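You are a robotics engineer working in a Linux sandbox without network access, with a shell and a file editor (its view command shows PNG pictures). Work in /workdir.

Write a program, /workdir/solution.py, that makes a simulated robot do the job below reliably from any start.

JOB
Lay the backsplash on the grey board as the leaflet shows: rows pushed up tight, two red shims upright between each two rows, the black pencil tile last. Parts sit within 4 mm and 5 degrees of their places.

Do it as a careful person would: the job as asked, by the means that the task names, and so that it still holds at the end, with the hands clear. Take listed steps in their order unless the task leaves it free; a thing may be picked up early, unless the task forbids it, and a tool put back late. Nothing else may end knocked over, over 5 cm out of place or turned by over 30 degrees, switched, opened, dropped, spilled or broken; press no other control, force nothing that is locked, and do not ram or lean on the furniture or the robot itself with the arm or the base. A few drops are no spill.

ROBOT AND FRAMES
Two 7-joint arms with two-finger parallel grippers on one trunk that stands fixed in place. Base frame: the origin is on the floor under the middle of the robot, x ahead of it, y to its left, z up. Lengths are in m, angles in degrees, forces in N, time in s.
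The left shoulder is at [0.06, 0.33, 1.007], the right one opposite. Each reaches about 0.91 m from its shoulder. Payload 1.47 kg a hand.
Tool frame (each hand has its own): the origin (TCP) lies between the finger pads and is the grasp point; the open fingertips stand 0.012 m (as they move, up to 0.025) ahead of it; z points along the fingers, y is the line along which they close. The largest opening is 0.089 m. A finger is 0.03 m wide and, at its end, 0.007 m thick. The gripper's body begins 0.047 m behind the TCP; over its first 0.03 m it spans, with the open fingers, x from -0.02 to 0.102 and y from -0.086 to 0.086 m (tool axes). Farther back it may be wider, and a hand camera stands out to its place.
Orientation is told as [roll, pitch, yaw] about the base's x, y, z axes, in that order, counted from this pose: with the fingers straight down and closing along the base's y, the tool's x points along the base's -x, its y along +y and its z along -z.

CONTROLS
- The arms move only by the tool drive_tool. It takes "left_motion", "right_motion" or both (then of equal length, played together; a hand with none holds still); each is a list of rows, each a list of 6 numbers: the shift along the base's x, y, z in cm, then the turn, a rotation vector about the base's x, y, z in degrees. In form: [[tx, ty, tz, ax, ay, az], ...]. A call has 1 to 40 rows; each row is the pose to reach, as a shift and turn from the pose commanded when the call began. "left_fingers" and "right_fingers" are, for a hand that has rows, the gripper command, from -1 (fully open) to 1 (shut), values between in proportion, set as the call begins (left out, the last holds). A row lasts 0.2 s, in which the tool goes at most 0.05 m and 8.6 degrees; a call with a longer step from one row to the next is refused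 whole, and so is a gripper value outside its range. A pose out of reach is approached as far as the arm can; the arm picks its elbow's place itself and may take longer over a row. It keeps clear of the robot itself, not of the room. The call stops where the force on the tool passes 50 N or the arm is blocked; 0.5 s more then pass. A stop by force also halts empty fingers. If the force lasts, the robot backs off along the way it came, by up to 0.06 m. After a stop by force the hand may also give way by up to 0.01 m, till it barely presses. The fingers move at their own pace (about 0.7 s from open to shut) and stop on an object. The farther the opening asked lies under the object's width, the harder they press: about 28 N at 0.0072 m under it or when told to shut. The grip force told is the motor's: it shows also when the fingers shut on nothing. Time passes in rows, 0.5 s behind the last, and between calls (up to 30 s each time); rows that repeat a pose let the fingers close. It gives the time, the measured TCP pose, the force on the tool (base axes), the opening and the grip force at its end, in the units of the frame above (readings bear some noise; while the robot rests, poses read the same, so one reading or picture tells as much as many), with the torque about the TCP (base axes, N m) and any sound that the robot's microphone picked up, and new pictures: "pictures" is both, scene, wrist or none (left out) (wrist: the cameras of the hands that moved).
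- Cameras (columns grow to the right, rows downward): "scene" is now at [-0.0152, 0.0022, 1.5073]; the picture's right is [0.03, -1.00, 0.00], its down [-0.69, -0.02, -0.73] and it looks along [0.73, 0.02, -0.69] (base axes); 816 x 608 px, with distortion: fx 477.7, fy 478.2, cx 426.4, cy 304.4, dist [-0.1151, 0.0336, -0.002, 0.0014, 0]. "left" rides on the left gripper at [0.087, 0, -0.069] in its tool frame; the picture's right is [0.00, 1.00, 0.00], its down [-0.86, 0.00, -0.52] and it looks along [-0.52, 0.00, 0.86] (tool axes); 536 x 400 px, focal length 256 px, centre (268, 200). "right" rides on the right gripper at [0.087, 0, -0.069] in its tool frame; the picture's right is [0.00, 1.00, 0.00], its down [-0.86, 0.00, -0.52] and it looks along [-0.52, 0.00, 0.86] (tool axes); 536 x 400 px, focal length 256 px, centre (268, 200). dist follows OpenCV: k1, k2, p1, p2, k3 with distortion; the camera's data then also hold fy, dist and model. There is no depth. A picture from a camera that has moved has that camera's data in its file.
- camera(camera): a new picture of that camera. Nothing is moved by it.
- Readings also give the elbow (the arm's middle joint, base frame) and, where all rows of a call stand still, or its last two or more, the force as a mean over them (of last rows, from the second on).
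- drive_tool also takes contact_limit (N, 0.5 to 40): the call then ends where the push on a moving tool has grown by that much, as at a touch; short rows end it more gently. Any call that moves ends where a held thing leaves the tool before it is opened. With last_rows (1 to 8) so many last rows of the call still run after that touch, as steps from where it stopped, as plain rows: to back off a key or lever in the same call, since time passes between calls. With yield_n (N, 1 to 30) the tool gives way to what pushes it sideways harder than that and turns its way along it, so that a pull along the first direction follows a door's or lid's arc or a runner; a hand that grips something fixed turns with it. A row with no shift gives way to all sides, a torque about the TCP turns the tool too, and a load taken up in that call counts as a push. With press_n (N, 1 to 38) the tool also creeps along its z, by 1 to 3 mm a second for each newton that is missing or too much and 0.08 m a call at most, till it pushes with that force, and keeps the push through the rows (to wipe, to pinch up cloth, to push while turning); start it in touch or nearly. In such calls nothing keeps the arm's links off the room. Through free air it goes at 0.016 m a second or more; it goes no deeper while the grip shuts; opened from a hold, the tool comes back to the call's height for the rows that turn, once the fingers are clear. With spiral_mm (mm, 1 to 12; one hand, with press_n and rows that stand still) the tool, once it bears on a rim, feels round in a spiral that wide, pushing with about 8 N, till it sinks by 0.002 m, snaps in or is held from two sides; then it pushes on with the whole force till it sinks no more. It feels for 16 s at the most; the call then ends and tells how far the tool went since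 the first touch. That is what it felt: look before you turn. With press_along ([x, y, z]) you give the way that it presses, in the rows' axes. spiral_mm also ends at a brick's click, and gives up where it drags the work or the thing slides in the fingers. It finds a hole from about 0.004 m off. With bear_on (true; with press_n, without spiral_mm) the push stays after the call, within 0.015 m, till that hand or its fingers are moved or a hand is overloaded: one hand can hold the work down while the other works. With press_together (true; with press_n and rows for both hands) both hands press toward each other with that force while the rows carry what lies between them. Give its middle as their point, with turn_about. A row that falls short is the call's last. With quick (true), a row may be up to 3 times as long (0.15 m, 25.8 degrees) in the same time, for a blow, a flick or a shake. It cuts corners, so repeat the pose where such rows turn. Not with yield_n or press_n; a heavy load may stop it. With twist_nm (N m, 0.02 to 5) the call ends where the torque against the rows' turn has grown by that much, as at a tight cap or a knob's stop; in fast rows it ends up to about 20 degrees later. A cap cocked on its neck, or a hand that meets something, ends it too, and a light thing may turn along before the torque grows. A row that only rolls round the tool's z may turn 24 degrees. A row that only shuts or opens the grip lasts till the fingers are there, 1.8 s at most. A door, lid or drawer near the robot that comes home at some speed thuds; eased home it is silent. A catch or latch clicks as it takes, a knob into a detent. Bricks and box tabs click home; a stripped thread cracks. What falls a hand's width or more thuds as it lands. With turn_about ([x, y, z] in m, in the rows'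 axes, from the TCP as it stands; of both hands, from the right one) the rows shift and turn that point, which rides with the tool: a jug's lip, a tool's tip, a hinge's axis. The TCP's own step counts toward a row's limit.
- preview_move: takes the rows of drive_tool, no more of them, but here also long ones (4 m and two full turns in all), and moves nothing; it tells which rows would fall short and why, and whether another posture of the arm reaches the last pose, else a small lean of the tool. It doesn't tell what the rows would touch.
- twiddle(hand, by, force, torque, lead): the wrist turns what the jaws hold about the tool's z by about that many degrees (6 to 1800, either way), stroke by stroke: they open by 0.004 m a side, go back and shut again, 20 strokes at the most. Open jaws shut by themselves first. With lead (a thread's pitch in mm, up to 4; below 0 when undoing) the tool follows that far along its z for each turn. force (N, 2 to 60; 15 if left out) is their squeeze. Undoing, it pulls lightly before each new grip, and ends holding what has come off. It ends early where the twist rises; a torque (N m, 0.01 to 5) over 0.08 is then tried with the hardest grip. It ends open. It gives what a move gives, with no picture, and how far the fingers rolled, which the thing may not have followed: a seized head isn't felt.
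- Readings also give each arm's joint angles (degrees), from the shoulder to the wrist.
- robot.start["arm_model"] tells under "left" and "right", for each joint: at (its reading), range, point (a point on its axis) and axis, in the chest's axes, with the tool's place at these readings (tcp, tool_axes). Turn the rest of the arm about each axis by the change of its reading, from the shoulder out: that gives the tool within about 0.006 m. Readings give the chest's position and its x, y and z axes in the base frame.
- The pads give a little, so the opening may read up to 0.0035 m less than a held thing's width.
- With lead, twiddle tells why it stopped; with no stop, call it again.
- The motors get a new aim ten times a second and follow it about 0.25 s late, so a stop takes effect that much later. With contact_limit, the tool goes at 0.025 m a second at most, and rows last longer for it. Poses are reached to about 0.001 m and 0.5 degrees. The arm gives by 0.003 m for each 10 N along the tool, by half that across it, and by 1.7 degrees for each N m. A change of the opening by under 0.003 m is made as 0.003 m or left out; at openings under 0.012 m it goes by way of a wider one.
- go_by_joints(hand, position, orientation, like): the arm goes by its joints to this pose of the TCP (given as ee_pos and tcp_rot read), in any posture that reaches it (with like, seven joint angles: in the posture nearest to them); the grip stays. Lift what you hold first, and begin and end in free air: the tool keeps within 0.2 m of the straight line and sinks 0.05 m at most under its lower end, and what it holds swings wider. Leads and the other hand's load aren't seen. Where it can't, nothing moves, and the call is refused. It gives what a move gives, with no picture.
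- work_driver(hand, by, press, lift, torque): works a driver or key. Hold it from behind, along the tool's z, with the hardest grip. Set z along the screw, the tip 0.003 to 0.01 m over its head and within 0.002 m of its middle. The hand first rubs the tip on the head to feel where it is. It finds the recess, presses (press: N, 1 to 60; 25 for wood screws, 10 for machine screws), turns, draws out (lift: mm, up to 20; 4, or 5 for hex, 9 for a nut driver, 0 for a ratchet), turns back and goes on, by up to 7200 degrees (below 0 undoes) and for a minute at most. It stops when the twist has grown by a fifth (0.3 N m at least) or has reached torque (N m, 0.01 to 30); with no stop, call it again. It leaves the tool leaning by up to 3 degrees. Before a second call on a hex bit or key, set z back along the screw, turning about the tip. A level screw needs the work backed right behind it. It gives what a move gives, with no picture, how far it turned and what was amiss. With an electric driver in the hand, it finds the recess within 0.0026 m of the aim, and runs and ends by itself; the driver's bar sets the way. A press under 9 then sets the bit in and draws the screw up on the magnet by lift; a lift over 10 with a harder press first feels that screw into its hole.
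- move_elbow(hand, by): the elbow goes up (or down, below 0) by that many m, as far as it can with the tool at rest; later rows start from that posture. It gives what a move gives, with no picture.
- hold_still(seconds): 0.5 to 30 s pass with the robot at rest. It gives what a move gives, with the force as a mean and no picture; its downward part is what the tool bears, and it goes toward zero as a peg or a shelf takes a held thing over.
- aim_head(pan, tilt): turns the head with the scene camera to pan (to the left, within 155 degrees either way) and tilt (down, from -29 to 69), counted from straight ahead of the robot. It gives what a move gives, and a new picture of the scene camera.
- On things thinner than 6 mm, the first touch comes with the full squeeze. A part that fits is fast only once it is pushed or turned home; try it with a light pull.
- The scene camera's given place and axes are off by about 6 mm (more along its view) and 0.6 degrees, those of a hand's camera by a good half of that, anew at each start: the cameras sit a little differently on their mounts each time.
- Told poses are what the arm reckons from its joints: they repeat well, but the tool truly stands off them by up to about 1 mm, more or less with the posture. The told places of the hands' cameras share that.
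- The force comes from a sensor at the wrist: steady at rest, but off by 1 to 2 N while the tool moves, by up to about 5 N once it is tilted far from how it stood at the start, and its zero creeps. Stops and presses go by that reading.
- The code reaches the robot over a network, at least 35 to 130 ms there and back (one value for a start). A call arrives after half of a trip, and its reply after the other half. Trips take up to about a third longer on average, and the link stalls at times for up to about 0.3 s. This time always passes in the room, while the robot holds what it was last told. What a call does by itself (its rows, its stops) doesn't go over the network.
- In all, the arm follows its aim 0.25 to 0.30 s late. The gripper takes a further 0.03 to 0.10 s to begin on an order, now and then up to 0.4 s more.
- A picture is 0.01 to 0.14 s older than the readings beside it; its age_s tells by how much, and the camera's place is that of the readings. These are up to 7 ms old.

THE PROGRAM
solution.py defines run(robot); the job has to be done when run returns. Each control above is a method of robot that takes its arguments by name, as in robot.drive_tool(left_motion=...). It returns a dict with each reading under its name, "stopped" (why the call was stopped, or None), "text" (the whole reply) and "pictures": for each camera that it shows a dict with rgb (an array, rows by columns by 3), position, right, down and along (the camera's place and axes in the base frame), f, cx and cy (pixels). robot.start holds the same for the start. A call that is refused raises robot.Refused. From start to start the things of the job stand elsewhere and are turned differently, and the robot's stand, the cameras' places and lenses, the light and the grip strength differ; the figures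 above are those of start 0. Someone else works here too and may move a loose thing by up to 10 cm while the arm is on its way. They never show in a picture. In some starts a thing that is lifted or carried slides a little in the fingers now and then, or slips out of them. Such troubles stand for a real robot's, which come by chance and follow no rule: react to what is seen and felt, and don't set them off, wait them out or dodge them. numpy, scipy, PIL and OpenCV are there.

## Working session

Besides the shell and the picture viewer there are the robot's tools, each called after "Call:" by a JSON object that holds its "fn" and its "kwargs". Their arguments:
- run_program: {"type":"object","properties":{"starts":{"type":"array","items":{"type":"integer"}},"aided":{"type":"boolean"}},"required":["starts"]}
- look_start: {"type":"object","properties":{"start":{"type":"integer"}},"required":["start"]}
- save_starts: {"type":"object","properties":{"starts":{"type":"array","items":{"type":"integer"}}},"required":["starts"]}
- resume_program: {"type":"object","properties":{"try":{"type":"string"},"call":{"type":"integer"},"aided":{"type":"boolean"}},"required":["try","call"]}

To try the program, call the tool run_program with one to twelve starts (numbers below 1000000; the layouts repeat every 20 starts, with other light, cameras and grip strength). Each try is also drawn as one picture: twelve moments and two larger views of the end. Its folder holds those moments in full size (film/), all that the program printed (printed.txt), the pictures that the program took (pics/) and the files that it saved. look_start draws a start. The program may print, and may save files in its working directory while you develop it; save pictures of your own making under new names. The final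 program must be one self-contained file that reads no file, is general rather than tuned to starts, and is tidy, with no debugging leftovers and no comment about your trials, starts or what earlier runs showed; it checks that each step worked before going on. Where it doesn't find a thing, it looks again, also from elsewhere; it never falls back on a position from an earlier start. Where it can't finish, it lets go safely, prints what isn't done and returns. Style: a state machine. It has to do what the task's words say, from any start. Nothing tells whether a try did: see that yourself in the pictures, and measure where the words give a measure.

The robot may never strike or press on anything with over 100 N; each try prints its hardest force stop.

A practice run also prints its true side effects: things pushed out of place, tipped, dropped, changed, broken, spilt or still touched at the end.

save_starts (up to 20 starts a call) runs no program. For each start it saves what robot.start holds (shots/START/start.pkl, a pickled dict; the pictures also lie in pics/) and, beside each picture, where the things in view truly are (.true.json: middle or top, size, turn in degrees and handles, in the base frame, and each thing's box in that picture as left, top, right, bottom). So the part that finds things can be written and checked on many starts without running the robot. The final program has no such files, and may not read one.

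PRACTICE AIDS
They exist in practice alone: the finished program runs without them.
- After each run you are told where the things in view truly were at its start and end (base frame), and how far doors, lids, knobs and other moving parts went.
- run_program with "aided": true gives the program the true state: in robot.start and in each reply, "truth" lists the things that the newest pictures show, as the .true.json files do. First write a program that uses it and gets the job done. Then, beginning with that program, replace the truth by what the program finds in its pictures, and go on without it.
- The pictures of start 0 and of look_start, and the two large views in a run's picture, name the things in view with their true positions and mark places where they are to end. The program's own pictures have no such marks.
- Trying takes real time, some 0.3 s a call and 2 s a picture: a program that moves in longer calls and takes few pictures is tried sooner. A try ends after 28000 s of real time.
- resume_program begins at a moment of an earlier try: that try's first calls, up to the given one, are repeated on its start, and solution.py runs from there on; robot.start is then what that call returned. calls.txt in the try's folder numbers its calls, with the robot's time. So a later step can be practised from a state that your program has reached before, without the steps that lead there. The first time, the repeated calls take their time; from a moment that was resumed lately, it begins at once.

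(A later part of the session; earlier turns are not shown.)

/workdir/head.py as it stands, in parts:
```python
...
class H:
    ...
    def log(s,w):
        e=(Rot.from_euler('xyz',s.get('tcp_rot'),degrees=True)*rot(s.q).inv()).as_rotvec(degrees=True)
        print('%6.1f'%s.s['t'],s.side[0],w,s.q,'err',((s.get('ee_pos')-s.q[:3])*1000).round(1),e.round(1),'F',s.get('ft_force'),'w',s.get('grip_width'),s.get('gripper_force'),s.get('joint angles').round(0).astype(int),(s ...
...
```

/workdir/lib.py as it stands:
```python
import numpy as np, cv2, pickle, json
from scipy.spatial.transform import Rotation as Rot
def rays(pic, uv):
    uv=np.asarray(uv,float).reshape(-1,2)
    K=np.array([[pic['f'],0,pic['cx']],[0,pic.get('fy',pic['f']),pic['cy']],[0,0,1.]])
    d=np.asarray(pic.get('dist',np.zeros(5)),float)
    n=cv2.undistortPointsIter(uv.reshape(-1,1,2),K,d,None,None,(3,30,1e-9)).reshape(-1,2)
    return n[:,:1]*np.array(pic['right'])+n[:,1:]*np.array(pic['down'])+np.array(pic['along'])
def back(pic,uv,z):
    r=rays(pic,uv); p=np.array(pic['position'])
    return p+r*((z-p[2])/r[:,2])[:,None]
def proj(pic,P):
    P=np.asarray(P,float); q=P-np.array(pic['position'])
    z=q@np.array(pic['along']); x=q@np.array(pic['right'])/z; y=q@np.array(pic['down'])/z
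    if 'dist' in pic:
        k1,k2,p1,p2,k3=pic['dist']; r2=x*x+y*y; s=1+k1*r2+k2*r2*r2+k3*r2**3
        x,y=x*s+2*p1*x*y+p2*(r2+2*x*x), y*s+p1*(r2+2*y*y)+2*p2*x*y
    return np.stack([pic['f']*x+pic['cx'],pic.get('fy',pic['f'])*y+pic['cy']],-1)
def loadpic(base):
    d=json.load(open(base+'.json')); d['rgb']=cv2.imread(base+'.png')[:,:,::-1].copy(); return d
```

View /workdir/v/a.png

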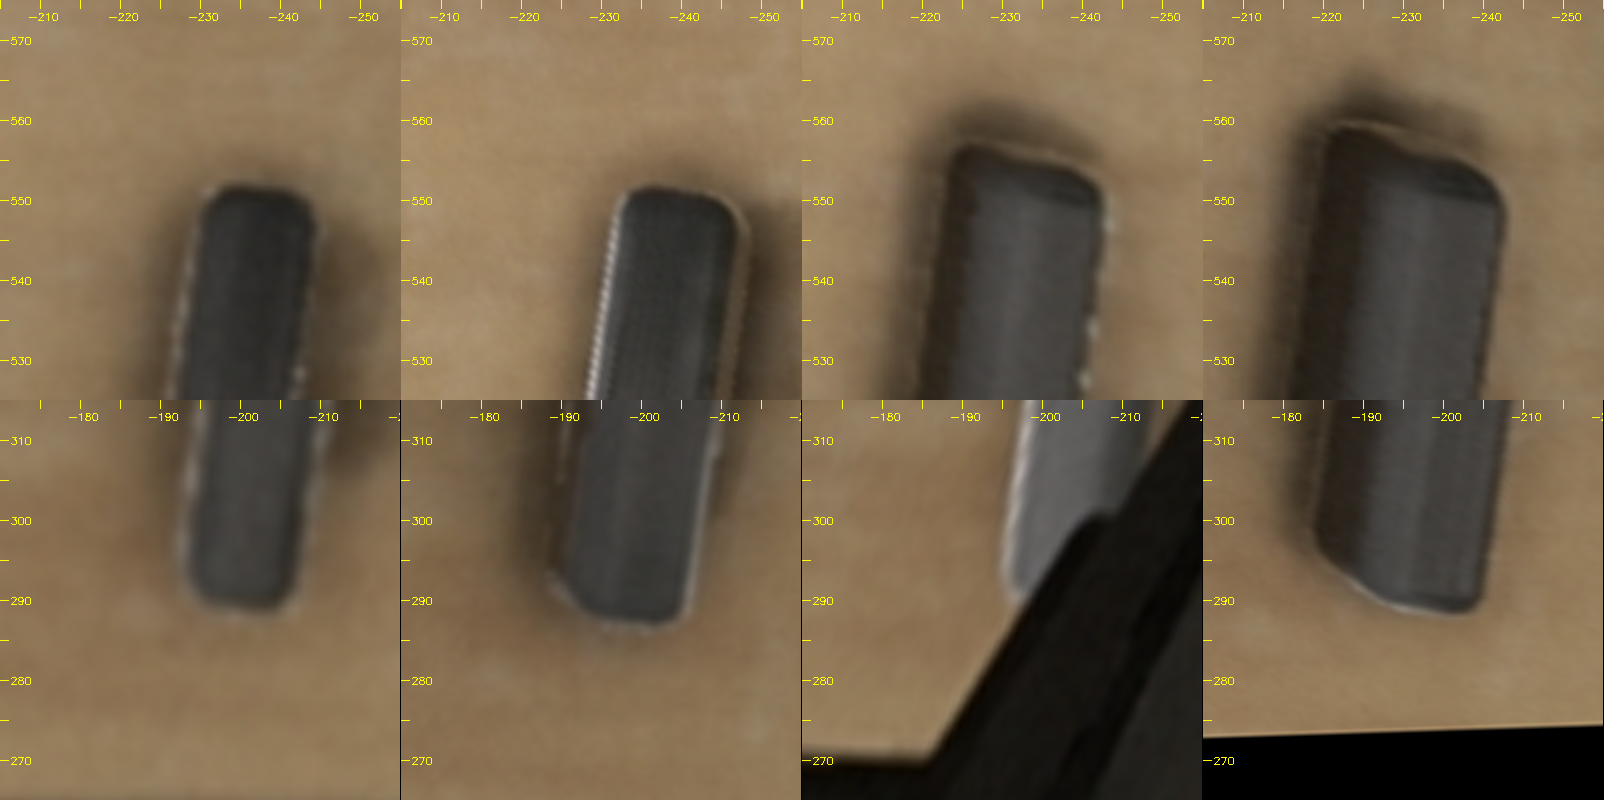

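```bash
cd /workdir; cat > cs.py <<'E'
from lib import *
import glob
np.set_printoptions(precision=2,suppress=True,linewidth=170)
def col(p,P):
    uv=proj(p,P); 
    if (uv<2).any() or (uv[:,0]>p['rgb'].shape[1]-3).any() or (uv[:,1]>(240 if 'dist' not in p else 600)).any(): return None
    i=np.round(uv).astype(int); return np.median(p['rgb'][i[:,1],i[:,0]],0)
g=np.stack([*np.meshgrid(np.linspace(-1,1,7),np.linspace(-1,1,7)),np.zeros((7,7))],-1).reshape(-1,3)
D={}
for i in range(20):
    s=pickle.load(open(f'shots/{i}/start.pkl','rb'))
    T=json.load(open(f'shots/{i}/pics/000_scene.true.json'))['things']
    t=[x for x in T if 'shim' in x['name']]; x0=t[0]['centre'][0]-0.295; yc=min(x['centre'][1] for x in t)+0.29
    for c,p in s['pictures'].items():
        b=col(p,g*0.05+[x0+0.08,yc,0.751])
        if b is None: continue
        D.setdefault('board_abs',[]).append(b)
        TT=json.load(open(f'shots/{i}/pics/000_{c}.true.json'))['things']
        for x in TT:
            if 'box' not in x or 'shim' in x['name']: continue
            k=col(p,g*0.008+x['centre']+[0,0,0.005])
            if k is not None: D.setdefault(x['name'].split()[0],[]).append(np.log((k+5)/(b+5)))
        for P in ([x0-0.05,yc,0.74],[x0+0.31,yc,0.74],[x0+0.1,yc+0.5,0.74],[x0+0.1,yc-0.5,0.74]):
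            k=col(p,g*0.008+P)
            if k is not None: D.setdefault('wood',[]).append(np.log((k+5)/(b+5)))
from PIL import Image
im=np.full((700,1400,3),255,np.uint8)
C={'white':(0,0,0),'green':(0,160,0),'blue':(255,0,0),'wood':(0,140,255)}
for k,v in D.items():
    v=np.array(v)
    if k=='board_abs': print(k,np.percentile(v,[0,50,100],0)); continue
    f=np.c_[v.mean(1),v[:,2]-v[:,0],v[:,1]-(v[:,0]+v[:,2])/2]
    print(k,len(v),'L,b-r,g\n',np.percentile(f,[1,5,50,95,99],0).T)
E
python3 cs.py; python3 - <<'E'
import sys; sys.path.insert(0,'/workdir')
import os; os.chdir('/workdir')
from lib import *
import glob
for f in sorted(glob.glob('runs/006_start2/pics/*right.png'))[:30:2]:
    p=loadpic(f[:-4]); P=np.array([[0.47+a,0.0+b,0.751] for a in(-.02,0,.02) for b in (-.02,0,.02)]); uv=proj(p,P)
    if (uv>0).all() and (uv[:,0]<535).all() and (uv[:,1]<240).all(): i=uv.astype(int); print(f[-13:-10],np.median(p['rgb'][i[:,1],i[:,0]],0),p['rgb'].mean((0,1)).round())
E
```

```text
board_abs [[ 97. 100. 100.]
 [136. 131. 130.]
 [173. 164. 171.]]
white 219 L,b-r,g
 [[ 0.25  0.28  0.37  0.49  0.53]
 [-0.08 -0.07 -0.05 -0.02 -0.  ]
 [ 0.01  0.01  0.02  0.03  0.04]]
green 107 L,b-r,g
 [[-0.5  -0.49 -0.42  0.05  0.12]
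 [ 0.02  0.08  0.18  0.21  0.21]
 [ 0.11  0.12  0.3   0.32  0.33]]
blue 104 L,b-r,g
 [[-0.81 -0.76 -0.71 -0.42 -0.31]
 [ 0.25  0.34  0.75  0.81  0.83]
 [-0.06 -0.05  0.    0.02  0.04]]
wood 139 L,b-r,g
 [[-0.09 -0.04  0.04  0.1   0.34]
 [-0.45 -0.44 -0.39 -0.34 -0.09]
 [ 0.01  0.04  0.06  0.07  0.08]]
000 [119. 117. 114.] [115. 104.  88.]
006 [122. 118. 117.] [116. 105.  89.]
010 [125. 122. 119.] [115. 104.  90.]
043 [104. 101.  98.] [90. 84. 73.]
050 [119. 115. 112.] [102.  96.  88.]
062 [113. 110. 108.] [101.  93.  82.]
065 [115. 113. 109.] [107. 100.  89.]
068 [114. 113. 109.] [102.  94.  82.]
```

```bash
cd /workdir && ls -la && cat lib.py mont.py head.py ba.py kin.py
```

```text
total 88
drwxr-xr-x  7 agent agent 4096 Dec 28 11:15 .
drwxr-xr-x 22 root  root  4096 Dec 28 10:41 ..
-rw-r--r--  1 agent agent 2154 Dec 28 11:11 ba.py
-rw-r--r--  1 agent agent 1740 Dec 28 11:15 cs.py
-rw-r--r--  1 agent agent 2505 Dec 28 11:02 head.py
-rw-r--r--  1 agent agent  865 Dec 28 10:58 kin.py
-rw-r--r--  1 agent agent  679 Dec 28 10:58 leaf.py
-rw-r--r--  1 agent agent 1111 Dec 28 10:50 lib.py
-rw-r--r--  1 agent agent 1861 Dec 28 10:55 m1.py
-rw-r--r--  1 agent agent 1350 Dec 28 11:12 m2.py
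-rw-r--r--  1 agent agent 1489 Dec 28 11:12 m3.py
-rw-r--r--  1 agent agent  638 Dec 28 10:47 mont.py
-rw-r--r--  1 agent agent  176 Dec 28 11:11 mount_left.npy
-rw-r--r--  1 agent agent  176 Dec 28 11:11 mount_right.npy
drwxr-xr-x  2 agent agent 4096 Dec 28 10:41 pics
drwxr-xr-x  7 agent agent 4096 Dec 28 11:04 runs
drwxr-xr-x 22 agent agent 4096 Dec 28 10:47 shots
-rw-r--r--  1 agent agent 5107 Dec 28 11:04 solution.py
drwxr-xr-x  3 agent agent 4096 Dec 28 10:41 start0
-rw-r--r--  1 agent agent 1160 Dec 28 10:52 tri.py
drwxr-xr-x  2 agent agent 4096 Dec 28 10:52 v
import numpy as np, cv2, pickle, json
from scipy.spatial.transform import Rotation as Rot
def rays(pic, uv):
    uv=np.asarray(uv,float).reshape(-1,2)
    K=np.array([[pic['f'],0,pic['cx']],[0,pic.get('fy',pic['f']),pic['cy']],[0,0,1.]])
    d=np.asarray(pic.get('dist',np.zeros(5)),float)
    n=cv2.undistortPointsIter(uv.reshape(-1,1,2),K,d,None,None,(3,30,1e-9)).reshape(-1,2)
    return n[:,:1]*np.array(pic['right'])+n[:,1:]*np.array(pic['down'])+np.array(pic['along'])
def back(pic,uv,z):
    r=rays(pic,uv); p=np.array(pic['position'])
    return p+r*((z-p[2])/r[:,2])[:,None]
def proj(pic,P):
    P=np.asarray(P,float); q=P-np.array(pic['position'])
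    z=q@np.array(pic['along']); x=q@np.array(pic['right'])/z; y=q@np.array(pic['down'])/z
    if 'dist' in pic:
        k1,k2,p1,p2,k3=pic['dist']; r2=x*x+y*y; s=1+k1*r2+k2*r2*r2+k3*r2**3
        x,y=x*s+2*p1*x*y+p2*(r2+2*x*x), y*s+p1*(r2+2*y*y)+2*p2*x*y
    return np.stack([pic['f']*x+pic['cx'],pic.get('fy',pic['f'])*y+pic['cy']],-1)
def loadpic(base):
    d=json.load(open(base+'.json')); d['rgb']=cv2.imread(base+'.png')[:,:,::-1].copy(); return d
import sys,cv2,numpy as np
def mont(files,out,cols=2,scale=1.0,crop=None):
    ims=[]
    for f in files:
        im=cv2.imread(f) if isinstance(f,str) else f
        if crop: im=im[crop[1]:crop[3],crop[0]:crop[2]]
        if scale!=1: im=cv2.resize(im,None,fx=scale,fy=scale,interpolation=cv2.INTER_CUBIC if scale>1 else cv2.INTER_AREA)
        ims.append(im)
    h=max(i.shape[0] for i in ims);w=max(i.shape[1] for i in ims)
    rows=(len(ims)+cols-1)//cols
    M=np.zeros((rows*h,cols*w,3),np.uint8)
    for k,i in enumerate(ims):
        M[(k//cols)*h:(k//cols)*h+i.shape[0],(k%cols)*w:(k%cols)*w+i.shape[1]]=i
    cv2.imwrite(out,M)
import numpy as np, cv2, pickle
from scipy.spatial.transform import Rotation as Rot
np.set_printoptions(precision=4,suppress=True,linewidth=170)
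TIP_W=[0,0.004,0.018,0.031,0.05,0.067,0.089]; TIP_Z=[0.0238,0.0244,0.025,0.0244,0.0224,0.0191,0.012]
def tip(w): return float(np.interp(w,TIP_W,TIP_Z))
def rot(q): return Rot.from_euler('xyz',[0,q[4],q[3]],degrees=True)
class H:
    def __init__(s,robot,side):
        s.r=robot; s.side=side; s.s=robot.start; s.q=None
    def get(s,k): return np.array(s.s[s.side+'_'+k])
    def home(s,p,yaw):
        sh=np.array([0.06,0.33 if s.side=='left' else -0.33]); az=np.degrees(np.arctan2(p[1]-sh[1],p[0]-sh[0])); sg=1 if s.side=='right' else -1
        s.s=s.r.go_by_joints(hand=s.side,position=list(p),orientation=[0,0,(yaw+180)%360-180],like=[sg*az,-20,0,125,0,75,sg*(180+az-yaw)])
        s.q=np.r_[p,yaw,0.]; s.log('home')
    def log(s,w):
        e=(Rot.from_euler('xyz',s.get('tcp_rot'),degrees=True)*rot(s.q).inv()).as_rotvec(degrees=True)
        print('%6.1f'%s.s['t'],s.side[0],w,s.q,'err',((s.get('ee_pos')-s.q[:3])*1000).round(1),e.round(1),'F',s.get('ft_force'),'w',s.get('grip_width'),s.get('gripper_force'),s.get('joint angles').round(0).astype(int),(s.s['stopped'] or '')[:60])
    def go(s,x=None,y=None,z=None,yaw=None,tilt=None,w=None,step=0.03,hold=1,ease=True,**kw):
        g=np.array([a if a is not None else b for a,b in zip((x,y,z,yaw,tilt),s.q)],float); d=g-s.q
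        n=int(np.ceil(max(np.linalg.norm(d[:3])/step,np.hypot(d[3],d[4])/5.4,1)))
        u=np.arange(1,n+1)/n
        if ease: u=u*u*(3-2*u)
        Q=[s.q+d*t for t in u]+[g]*hold
        if w is not None: kw[s.side+'_fingers']=float(np.clip(1-2*w/0.0889,-1,1))
        while Q:
            part,Q=Q[:(40 if abs(d[3])<170 else 20)],Q[(40 if abs(d[3])<170 else 20):]
            rows=[list(np.r_[(q[:3]-s.q[:3])*100,(rot(q)*rot(s.q).inv()).as_rotvec(degrees=True)]) for q in part]
            k=dict(kw)
            if Q: k.pop('pictures',None)
            s.s=s.r.drive_tool(**{s.side+'_motion':rows},**k)
            if s.s['stopped']:
                t=(s.get('ee_pos')-s.q[:3])@d[:3]/max(d[:3]@d[:3],1e-12); s.q=s.q+d*t; break
            s.q=part[-1]
        s.log('go'); return s.s
    def truth(s,near=None):
        for t in s.s.get('truth',{}).get('things',[]) if isinstance(s.s.get('truth'),dict) else s.s.get('truth',[]):
            if near is None or np.linalg.norm(np.array(t['centre'][:2])-s.q[:2])<near: print('     T',{k:v for k,v in t.items() if k!='box'})
from lib import *
import glob
from scipy.optimize import least_squares
from scipy import ndimage as ndi
np.set_printoptions(precision=4,suppress=True,linewidth=170)
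G=np.array([(0.311,-0.133,.759),(0.311,0.153,.759),(0.451,-0.133,.759),(0.451,0.153,.759),(0.582,-0.133,.759),(0.582,0.153,.759)])
def screw(p,g):
    res=0.0004; a=np.arange(-40,41)*res
    P=g+np.stack([*np.meshgrid(a,a,indexing='ij'),np.zeros((81,81))],-1)
    if ((P-p['position'])@p['along']).min()<0.02: return None
    uv=proj(p,P).astype(np.float32)
    I=cv2.remap(p['rgb'][...,0].astype(np.float32),uv[...,0],uv[...,1],cv2.INTER_LINEAR,borderValue=np.nan)
    yy,xx=np.mgrid[-18:19,-18:19]*res; r=np.hypot(xx,yy)
    ring=((r>0.005)&(r<0.007)).astype(np.uint8); disc=(r<0.002).astype(np.uint8)
    I=np.nan_to_num(I)
    sc=(cv2.erode(I,ring)-cv2.dilate(I,disc))/(cv2.erode(I,ring)+10)
    sc[:18]=sc[-18:]=0; sc[:,:18]=sc[:,-18:]=0
    i,j=np.unravel_index(sc.argmax(),sc.shape)
    if sc[i,j]<0.3: return None
    w=I[i-18:i+19,j-18:j+19]; hi=np.median(w[ring>0]); lo=w[disc>0].mean()
    m=np.clip((hi-w)/(hi-lo)*2-0.5,0,1)*(r<0.0062)
    c=P[i,j]+[(m*yy).sum()/m.sum(),(m*xx).sum()/m.sum(),0]
    return proj(p,c), np.sqrt(m.sum()/np.pi)*res
def corr(p,d):
    R=np.stack([p['right'],p['down'],p['along']],1); R2=R@Rot.from_rotvec(d[3:]).as_matrix()
    return dict(p,position=np.array(p['position'])+R@d[:3],right=R2[:,0],down=R2[:,1],along=R2[:,2])
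if __name__=='__main__':
  for side in ('right','left'):
    pics=[loadpic(f[:-4]) for f in sorted(glob.glob(f'runs/006_start2/pics/*{side}.png'))]
    obs=[(i,k,s[0],s[1]) for i,p in enumerate(pics) for k,g in enumerate(G) if (s:=screw(p,g)) is not None]
    def f(x):
        ps=[corr(p,x[:6]) for p in pics]
        return np.concatenate([proj(ps[i],np.r_[x[6+2*k:8+2*k],0.7595])-uv for i,k,uv,_ in obs])
    r=least_squares(f,np.r_[np.zeros(6),G[:,:2].ravel()],loss='soft_l1',f_scale=0.5,x_scale=1e-3)
    print(side,len(obs),'radius',np.median([o[3] for o in obs]),r.x[:3]*1000,np.degrees(r.x[3:6]),'\n',r.x[6:].reshape(-1,2).T,'\n',np.percentile(np.abs(r.fun),[50,80,95,100]))
    np.save(f'mount_{side}.npy',r.x[:6])
import numpy as np,pickle
from scipy.spatial.transform import Rotation as Rot
np.set_printoptions(precision=4,suppress=True,linewidth=160)
s=pickle.load(open('shots/0/start.pkl','rb'))
def fk(h,q):
    m=s['arm_model'][h]; R=np.eye(3);t=np.zeros(3); P=[];A=[]
    for p,a,q0,qi in zip(m['point'],m['axis'],m['at'],q):
        p=np.array(p);a=np.array(a)/np.linalg.norm(a)
        P.append(R@p+t);A.append(R@a)
        Ri=Rot.from_rotvec(a*np.radians(qi-q0)).as_matrix()
        t=t+R@(p-Ri@p);R=R@Ri
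    c=np.array(s['chest position'])
    return R@np.array(m['tcp'])+t+c, R@np.array(m['tool_axes']).T, np.array(P)+c,np.array(A)
if __name__=='__main__':
    for h in ('left','right'):
        p,R,P,A=fk(h,[0]*7); print(h,p,'\n',R,'\n',P,'\n',A)
    for j4 in (0,10,20,30,40,50,60):
        p,R,P,A=fk('right',[0,0,0,j4,0,0,0]); print(j4,np.linalg.norm(P[5]-P[1]))
```

```bash
cd /workdir && cat solution.py | tail -80; ls runs/006_start2 runs/006_start2/pics | head -120; ls shots/0 shots/0/pics; cat shots/0/pics/000_scene.true.json | head -60
```

```text
    def home(s,p,yaw):
        sh=np.array([0.06,0.33 if s.side=='left' else -0.33]); az=np.degrees(np.arctan2(p[1]-sh[1],p[0]-sh[0])); sg=1 if s.side=='right' else -1
        s.s=s.r.go_by_joints(hand=s.side,position=list(p),orientation=[0,0,(yaw+180)%360-180],like=[sg*az,-20,0,125,0,75,sg*(180+az-yaw)])
        s.q=np.r_[p,yaw,0.]; s.log('home')
    def log(s,w):
        e=(Rot.from_euler('xyz',s.get('tcp_rot'),degrees=True)*rot(s.q).inv()).as_rotvec(degrees=True)
        print('%6.1f'%s.s['t'],s.side[0],w,s.q,'err',((s.get('ee_pos')-s.q[:3])*1000).round(1),e.round(1),'F',s.get('ft_force'),'w',s.get('grip_width'),s.get('gripper_force'),s.get('joint angles').round(0).astype(int),(s.s['stopped'] or '')[:60])
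    def go(s,x=None,y=None,z=None,yaw=None,tilt=None,w=None,step=0.03,hold=1,ease=True,**kw):
        g=np.array([a if a is not None else b for a,b in zip((x,y,z,yaw,tilt),s.q)],float); d=g-s.q
        n=int(np.ceil(max(np.linalg.norm(d[:3])/step,np.hypot(d[3],d[4])/5.4,1)))
        u=np.arange(1,n+1)/n
        if ease: u=u*u*(3-2*u)
        Q=[s.q+d*t for t in u]+[g]*hold
        if w is not None: kw[s.side+'_fingers']=float(np.clip(1-2*w/0.0889,-1,1))
        while Q:
            part,Q=Q[:(40 if abs(d[3])<170 else 20)],Q[(40 if abs(d[3])<170 else 20):]
            rows=[list(np.r_[(q[:3]-s.q[:3])*100,(rot(q)*rot(s.q).inv()).as_rotvec(degrees=True)]) for q in part]
            k=dict(kw)
            if Q: k.pop('pictures',None)
            s.s=s.r.drive_tool(**{s.side+'_motion':rows},**k)
            if s.s['stopped']:
                t=(s.get('ee_pos')-s.q[:3])@d[:3]/max(d[:3]@d[:3],1e-12); s.q=s.q+d*t; break
            s.q=part[-1]
        s.log('go'); return s.s
    def truth(s,near=None):
        for t in s.s.get('truth',{}).get('things',[]) if isinstance(s.s.get('truth'),dict) else s.s.get('truth',[]):
            if near is None or np.linalg.norm(np.array(t['centre'][:2])-s.q[:2])<near: print('     T',{k:v for k,v in t.items() if k!='box'})
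def run(robot):
    L=H(robot,'left');R=H(robot,'right')
    L.home([0.3,0.42,1.02],180); R.home([0.3,-0.42,1.02],180)
    s=robot.aim_head(pan=0,tilt=58)
    yc=0.01; x0=0.324
    for h,sg in ((R,-1),(L,1)):
        h.go(0.42,sg*0.33,0.95,180,20,pictures='wrist')
        h.go(0.42,yc,0.93,180,20,pictures='wrist')
        print(robot.camera(camera=h.side).keys())
        h.s=robot.hold_still(seconds=1); h.log('still')
        h.go(0.44,yc,0.93,180-sg*90,15,pictures='wrist')
        h.go(0.45,yc+sg*0.06,0.84,180-sg*90,0,pictures='wrist')
        h.go(0.38,yc+sg*0.1,0.83,180,0,pictures='wrist')
        h.go(0.45,yc-sg*0.04,0.88,180+sg*90,10,pictures='wrist')
        if h is R:
            for d in (0.001,0.0005,0.0005,-0.001,-0.0005,0.002): h.go(x=h.q[0]+d)
        h.go(0.3,sg*0.42,1.02,180,0)
    # green tile to row 1 middle
    R.go(0.35,-0.29,0.82,178,0,w=0.07,pictures='wrist'); R.truth(0.15)
    R.go(z=0.74+0.0015+tip(0.05),pictures='wrist')
    R.go(w=0,hold=3,pictures='wrist')
    R.go(z=0.82,pictures='wrist');R.truth(0.03)
    R.go(x0+0.037,yc-0.0275,0.82,270,pictures='wrist')
    R.go(z=0.78,pictures='wrist')
    R.go(z=0.772,step=0.001,ease=False,contact_limit=4)
    R.go(w=0.056,hold=3,pictures='wrist');R.truth(0.03)
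    R.go(z=0.82,pictures='wrist');R.truth(0.03)
    R.go(x0+0.062+0.022,yc-0.0275,0.82,180,w=0.07,pictures='wrist')
    R.go(z=0.752+0.003+tip(0.07),pictures='wrist')
    R.go(x=x0+0.05+0.012,step=0.001,ease=False,contact_limit=4,pictures='wrist');R.truth(0.07)
    R.go(x=R.q[0]+0.005)
    R.go(z=0.83,pictures='wrist');R.truth(0.07)
    # shim
    R.go(0.615,-0.218,0.84,270,w=0.02,pictures='wrist');R.truth(0.1)
    R.go(z=0.784-0.018+tip(0.004),pictures='wrist')
    R.go(w=0,hold=3,pictures='wrist')
    R.go(z=0.84,pictures='wrist');R.truth(0.03)
    R.go(x0+0.054,yc-0.0275,0.84,pictures='wrist')
    R.go(z=0.804,pictures='wrist')
    R.go(z=0.794,step=0.001,ease=False,contact_limit=3,pictures='wrist');R.truth(0.03)
    R.go(w=0.016,hold=3,pictures='wrist');R.truth(0.03)
    R.go(z=0.84,pictures='wrist');R.truth(0.03)
    R.go(x0+0.054,yc-0.0275,0.83,180,w=0.089,pictures='wrist');R.truth(0.03)
    R.go(0.43,-0.2,0.9,180,20,pictures='wrist');R.truth()
    R.go(0.3,-0.42,1.02,180,0)
    # drag
    L.go(0.533,0.198,0.82,180,0,w=0.0,pictures='wrist');L.truth(0.03)
    L.go(z=0.778)
    L.go(z=0.768,step=0.001,ease=False,contact_limit=4)
    L.go(y=0.218,step=0.002,ease=False,press_n=6,pictures='wrist');L.truth(0.05)
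    L.q[2]=L.get('ee_pos')[2]
    L.go(z=0.82,pictures='wrist');L.truth(0.05)
    L.go(0.3,0.42,1.02,180,0,pictures='scene')
runs/006_start2:
calls.txt
film
film.png
pics
printed.txt
solution.py

runs/006_start2/pics:
000_left.json
000_left.png
000_right.json
000_right.png
000_scene.json
000_scene.png
004_scene.json
004_scene.png
005_right.json
005_right.png
006_right.json
006_right.png
008_right.json
008_right.png
010_right.json
010_right.png
012_right.json
012_right.png
013_right.json
013_right.png
015_right.json
015_right.png
025_left.json
025_left.png
027_left.json
027_left.png
028_left.json
028_left.png
030_left.json
030_left.png
032_left.json
032_left.png
033_left.json
033_left.png
035_left.json
035_left.png
038_right.json
038_right.png
039_right.json
039_right.png
040_right.json
040_right.png
042_right.json
042_right.png
043_right.json
043_right.png
045_right.json
045_right.png
047_right.json
047_right.png
049_right.json
049_right.png
050_right.json
050_right.png
052_right.json
052_right.png
053_right.json
053_right.png
056_right.json
056_right.png
057_right.json
057_right.png
059_right.json
059_right.png
060_right.json
060_right.png
061_right.json
061_right.png
062_right.json
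062_right.png
064_right.json
064_right.png
065_right.json
065_right.png
066_right.json
066_right.png
068_right.json
068_right.png
069_right.json
069_right.png
070_right.json
070_right.png
073_left.json
073_left.png
077_left.json
077_left.png
078_left.json
078_left.png
079_scene.json
079_scene.png
shots/0:
pics
start.pkl

shots/0/pics:
000_left.json
000_left.png
000_left.true.json
000_right.json
000_right.png
000_right.true.json
000_scene.json
000_scene.png
000_scene.true.json
{"time_s": 0.0, "things": [{"name": "white tile", "centre": [0.477, 0.164, 0.745], "size": [0.105, 0.05, 0.01], "yaw": -4.0, "tilt": 0, "foot_top_z": [0.74, 0.75], "box": [326, 398, 366, 450]}, {"name": "green tile", "centre": [0.502, -0.344, 0.745], "size": [0.105, 0.05, 0.01], "yaw": -3.0, "tilt": 0, "foot_top_z": [0.74, 0.75], "box": [598, 388, 639, 440]}, {"name": "blue half tile", "centre": [0.616, -0.365, 0.745], "size": [0.05, 0.05, 0.01], "yaw": -2.0, "tilt": 0, "foot_top_z": [0.74, 0.75], "box": [599, 355, 629, 378]}, {"name": "green half tile", "centre": [0.595, 0.346, 0.745], "size": [0.05, 0.05, 0.01], "yaw": -178.0, "tilt": 0, "foot_top_z": [0.74, 0.75], "box": [252, 360, 282, 383]}, {"name": "white tile", "centre": [0.662, 0.254, 0.745], "size": [0.105, 0.05, 0.01], "yaw": 9.0, "tilt": 0, "foot_top_z": [0.74, 0.75], "box": [304, 328, 329, 369]}, {"name": "white tile", "centre": [0.477, 0.384, 0.745], "size": [0.105, 0.05, 0.01], "yaw": 13.0, "tilt": 0, "foot_top_z": [0.74, 0.75], "box": [215, 394, 248, 448]}, {"name": "tile shim", "centre": [0.765, 0.312, 0.764], "size": [0.026, 0.004, 0.04], "yaw": -90.0, "tilt": 0, "foot_top_z": [0.744, 0.784]}, {"name": "tile shim", "centre": [0.765, -0.268, 0.764], "size": [0.026, 0.004, 0.04], "yaw": -90.0, "tilt": 0, "foot_top_z": [0.744, 0.784],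 "box": [549, 302, 564, 314]}, {"name": "blue tile", "centre": [0.629, -0.457, 0.745], "size": [0.105, 0.05, 0.01], "yaw": 1.0, "tilt": 0, "foot_top_z": [0.74, 0.75], "box": [635, 341, 676, 383]}, {"name": "white tile", "centre": [0.472, 0.301, 0.745], "size": [0.105, 0.05, 0.01], "yaw": 7.0, "tilt": 0, "foot_top_z": [0.74, 0.75], "box": [255, 398, 291, 452]}, {"name": "green half tile", "centre": [0.699, -0.303, 0.745], "size": [0.05, 0.05, 0.01], "yaw": -120.0, "tilt": 0, "foot_top_z": [0.74, 0.75], "box": [561, 325, 590, 350]}, {"name": "tile shim", "centre": [0.765, 0.25, 0.764], "size": [0.026, 0.004, 0.04], "yaw": -90.0, "tilt": 0, "foot_top_z": [0.744, 0.784]}, {"name": "tile shim", "centre": [0.765, -0.33, 0.764], "size": [0.026, 0.004, 0.04], "yaw": -90.0, "tilt": 0, "foot_top_z": [0.744, 0.784], "box": [576, 302, 591, 314]}, {"name": "white half tile", "centre": [0.672, 0.342, 0.745], "size": [0.05, 0.05, 0.01], "yaw": -2.0, "tilt": 0, "foot_top_z": [0.74, 0.75], "box": [263, 334, 288, 354]}, {"name": "blue tile", "centre": [0.49, -0.454, 0.745], "size": [0.105, 0.05, 0.01], "yaw": 10.0, "tilt": 0, "foot_top_z": [0.74, 0.75], "box": [649, 391, 703, 445]}, {"name": "white tile", "centre": [0.632, 0.142, 0.745], "size": [0.105, 0.05, 0.01], "yaw": 3.0, "tilt": 0, "foot_top_z": [0.74, 0.75], "box": [354, 339, 381, 381]}]}
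```

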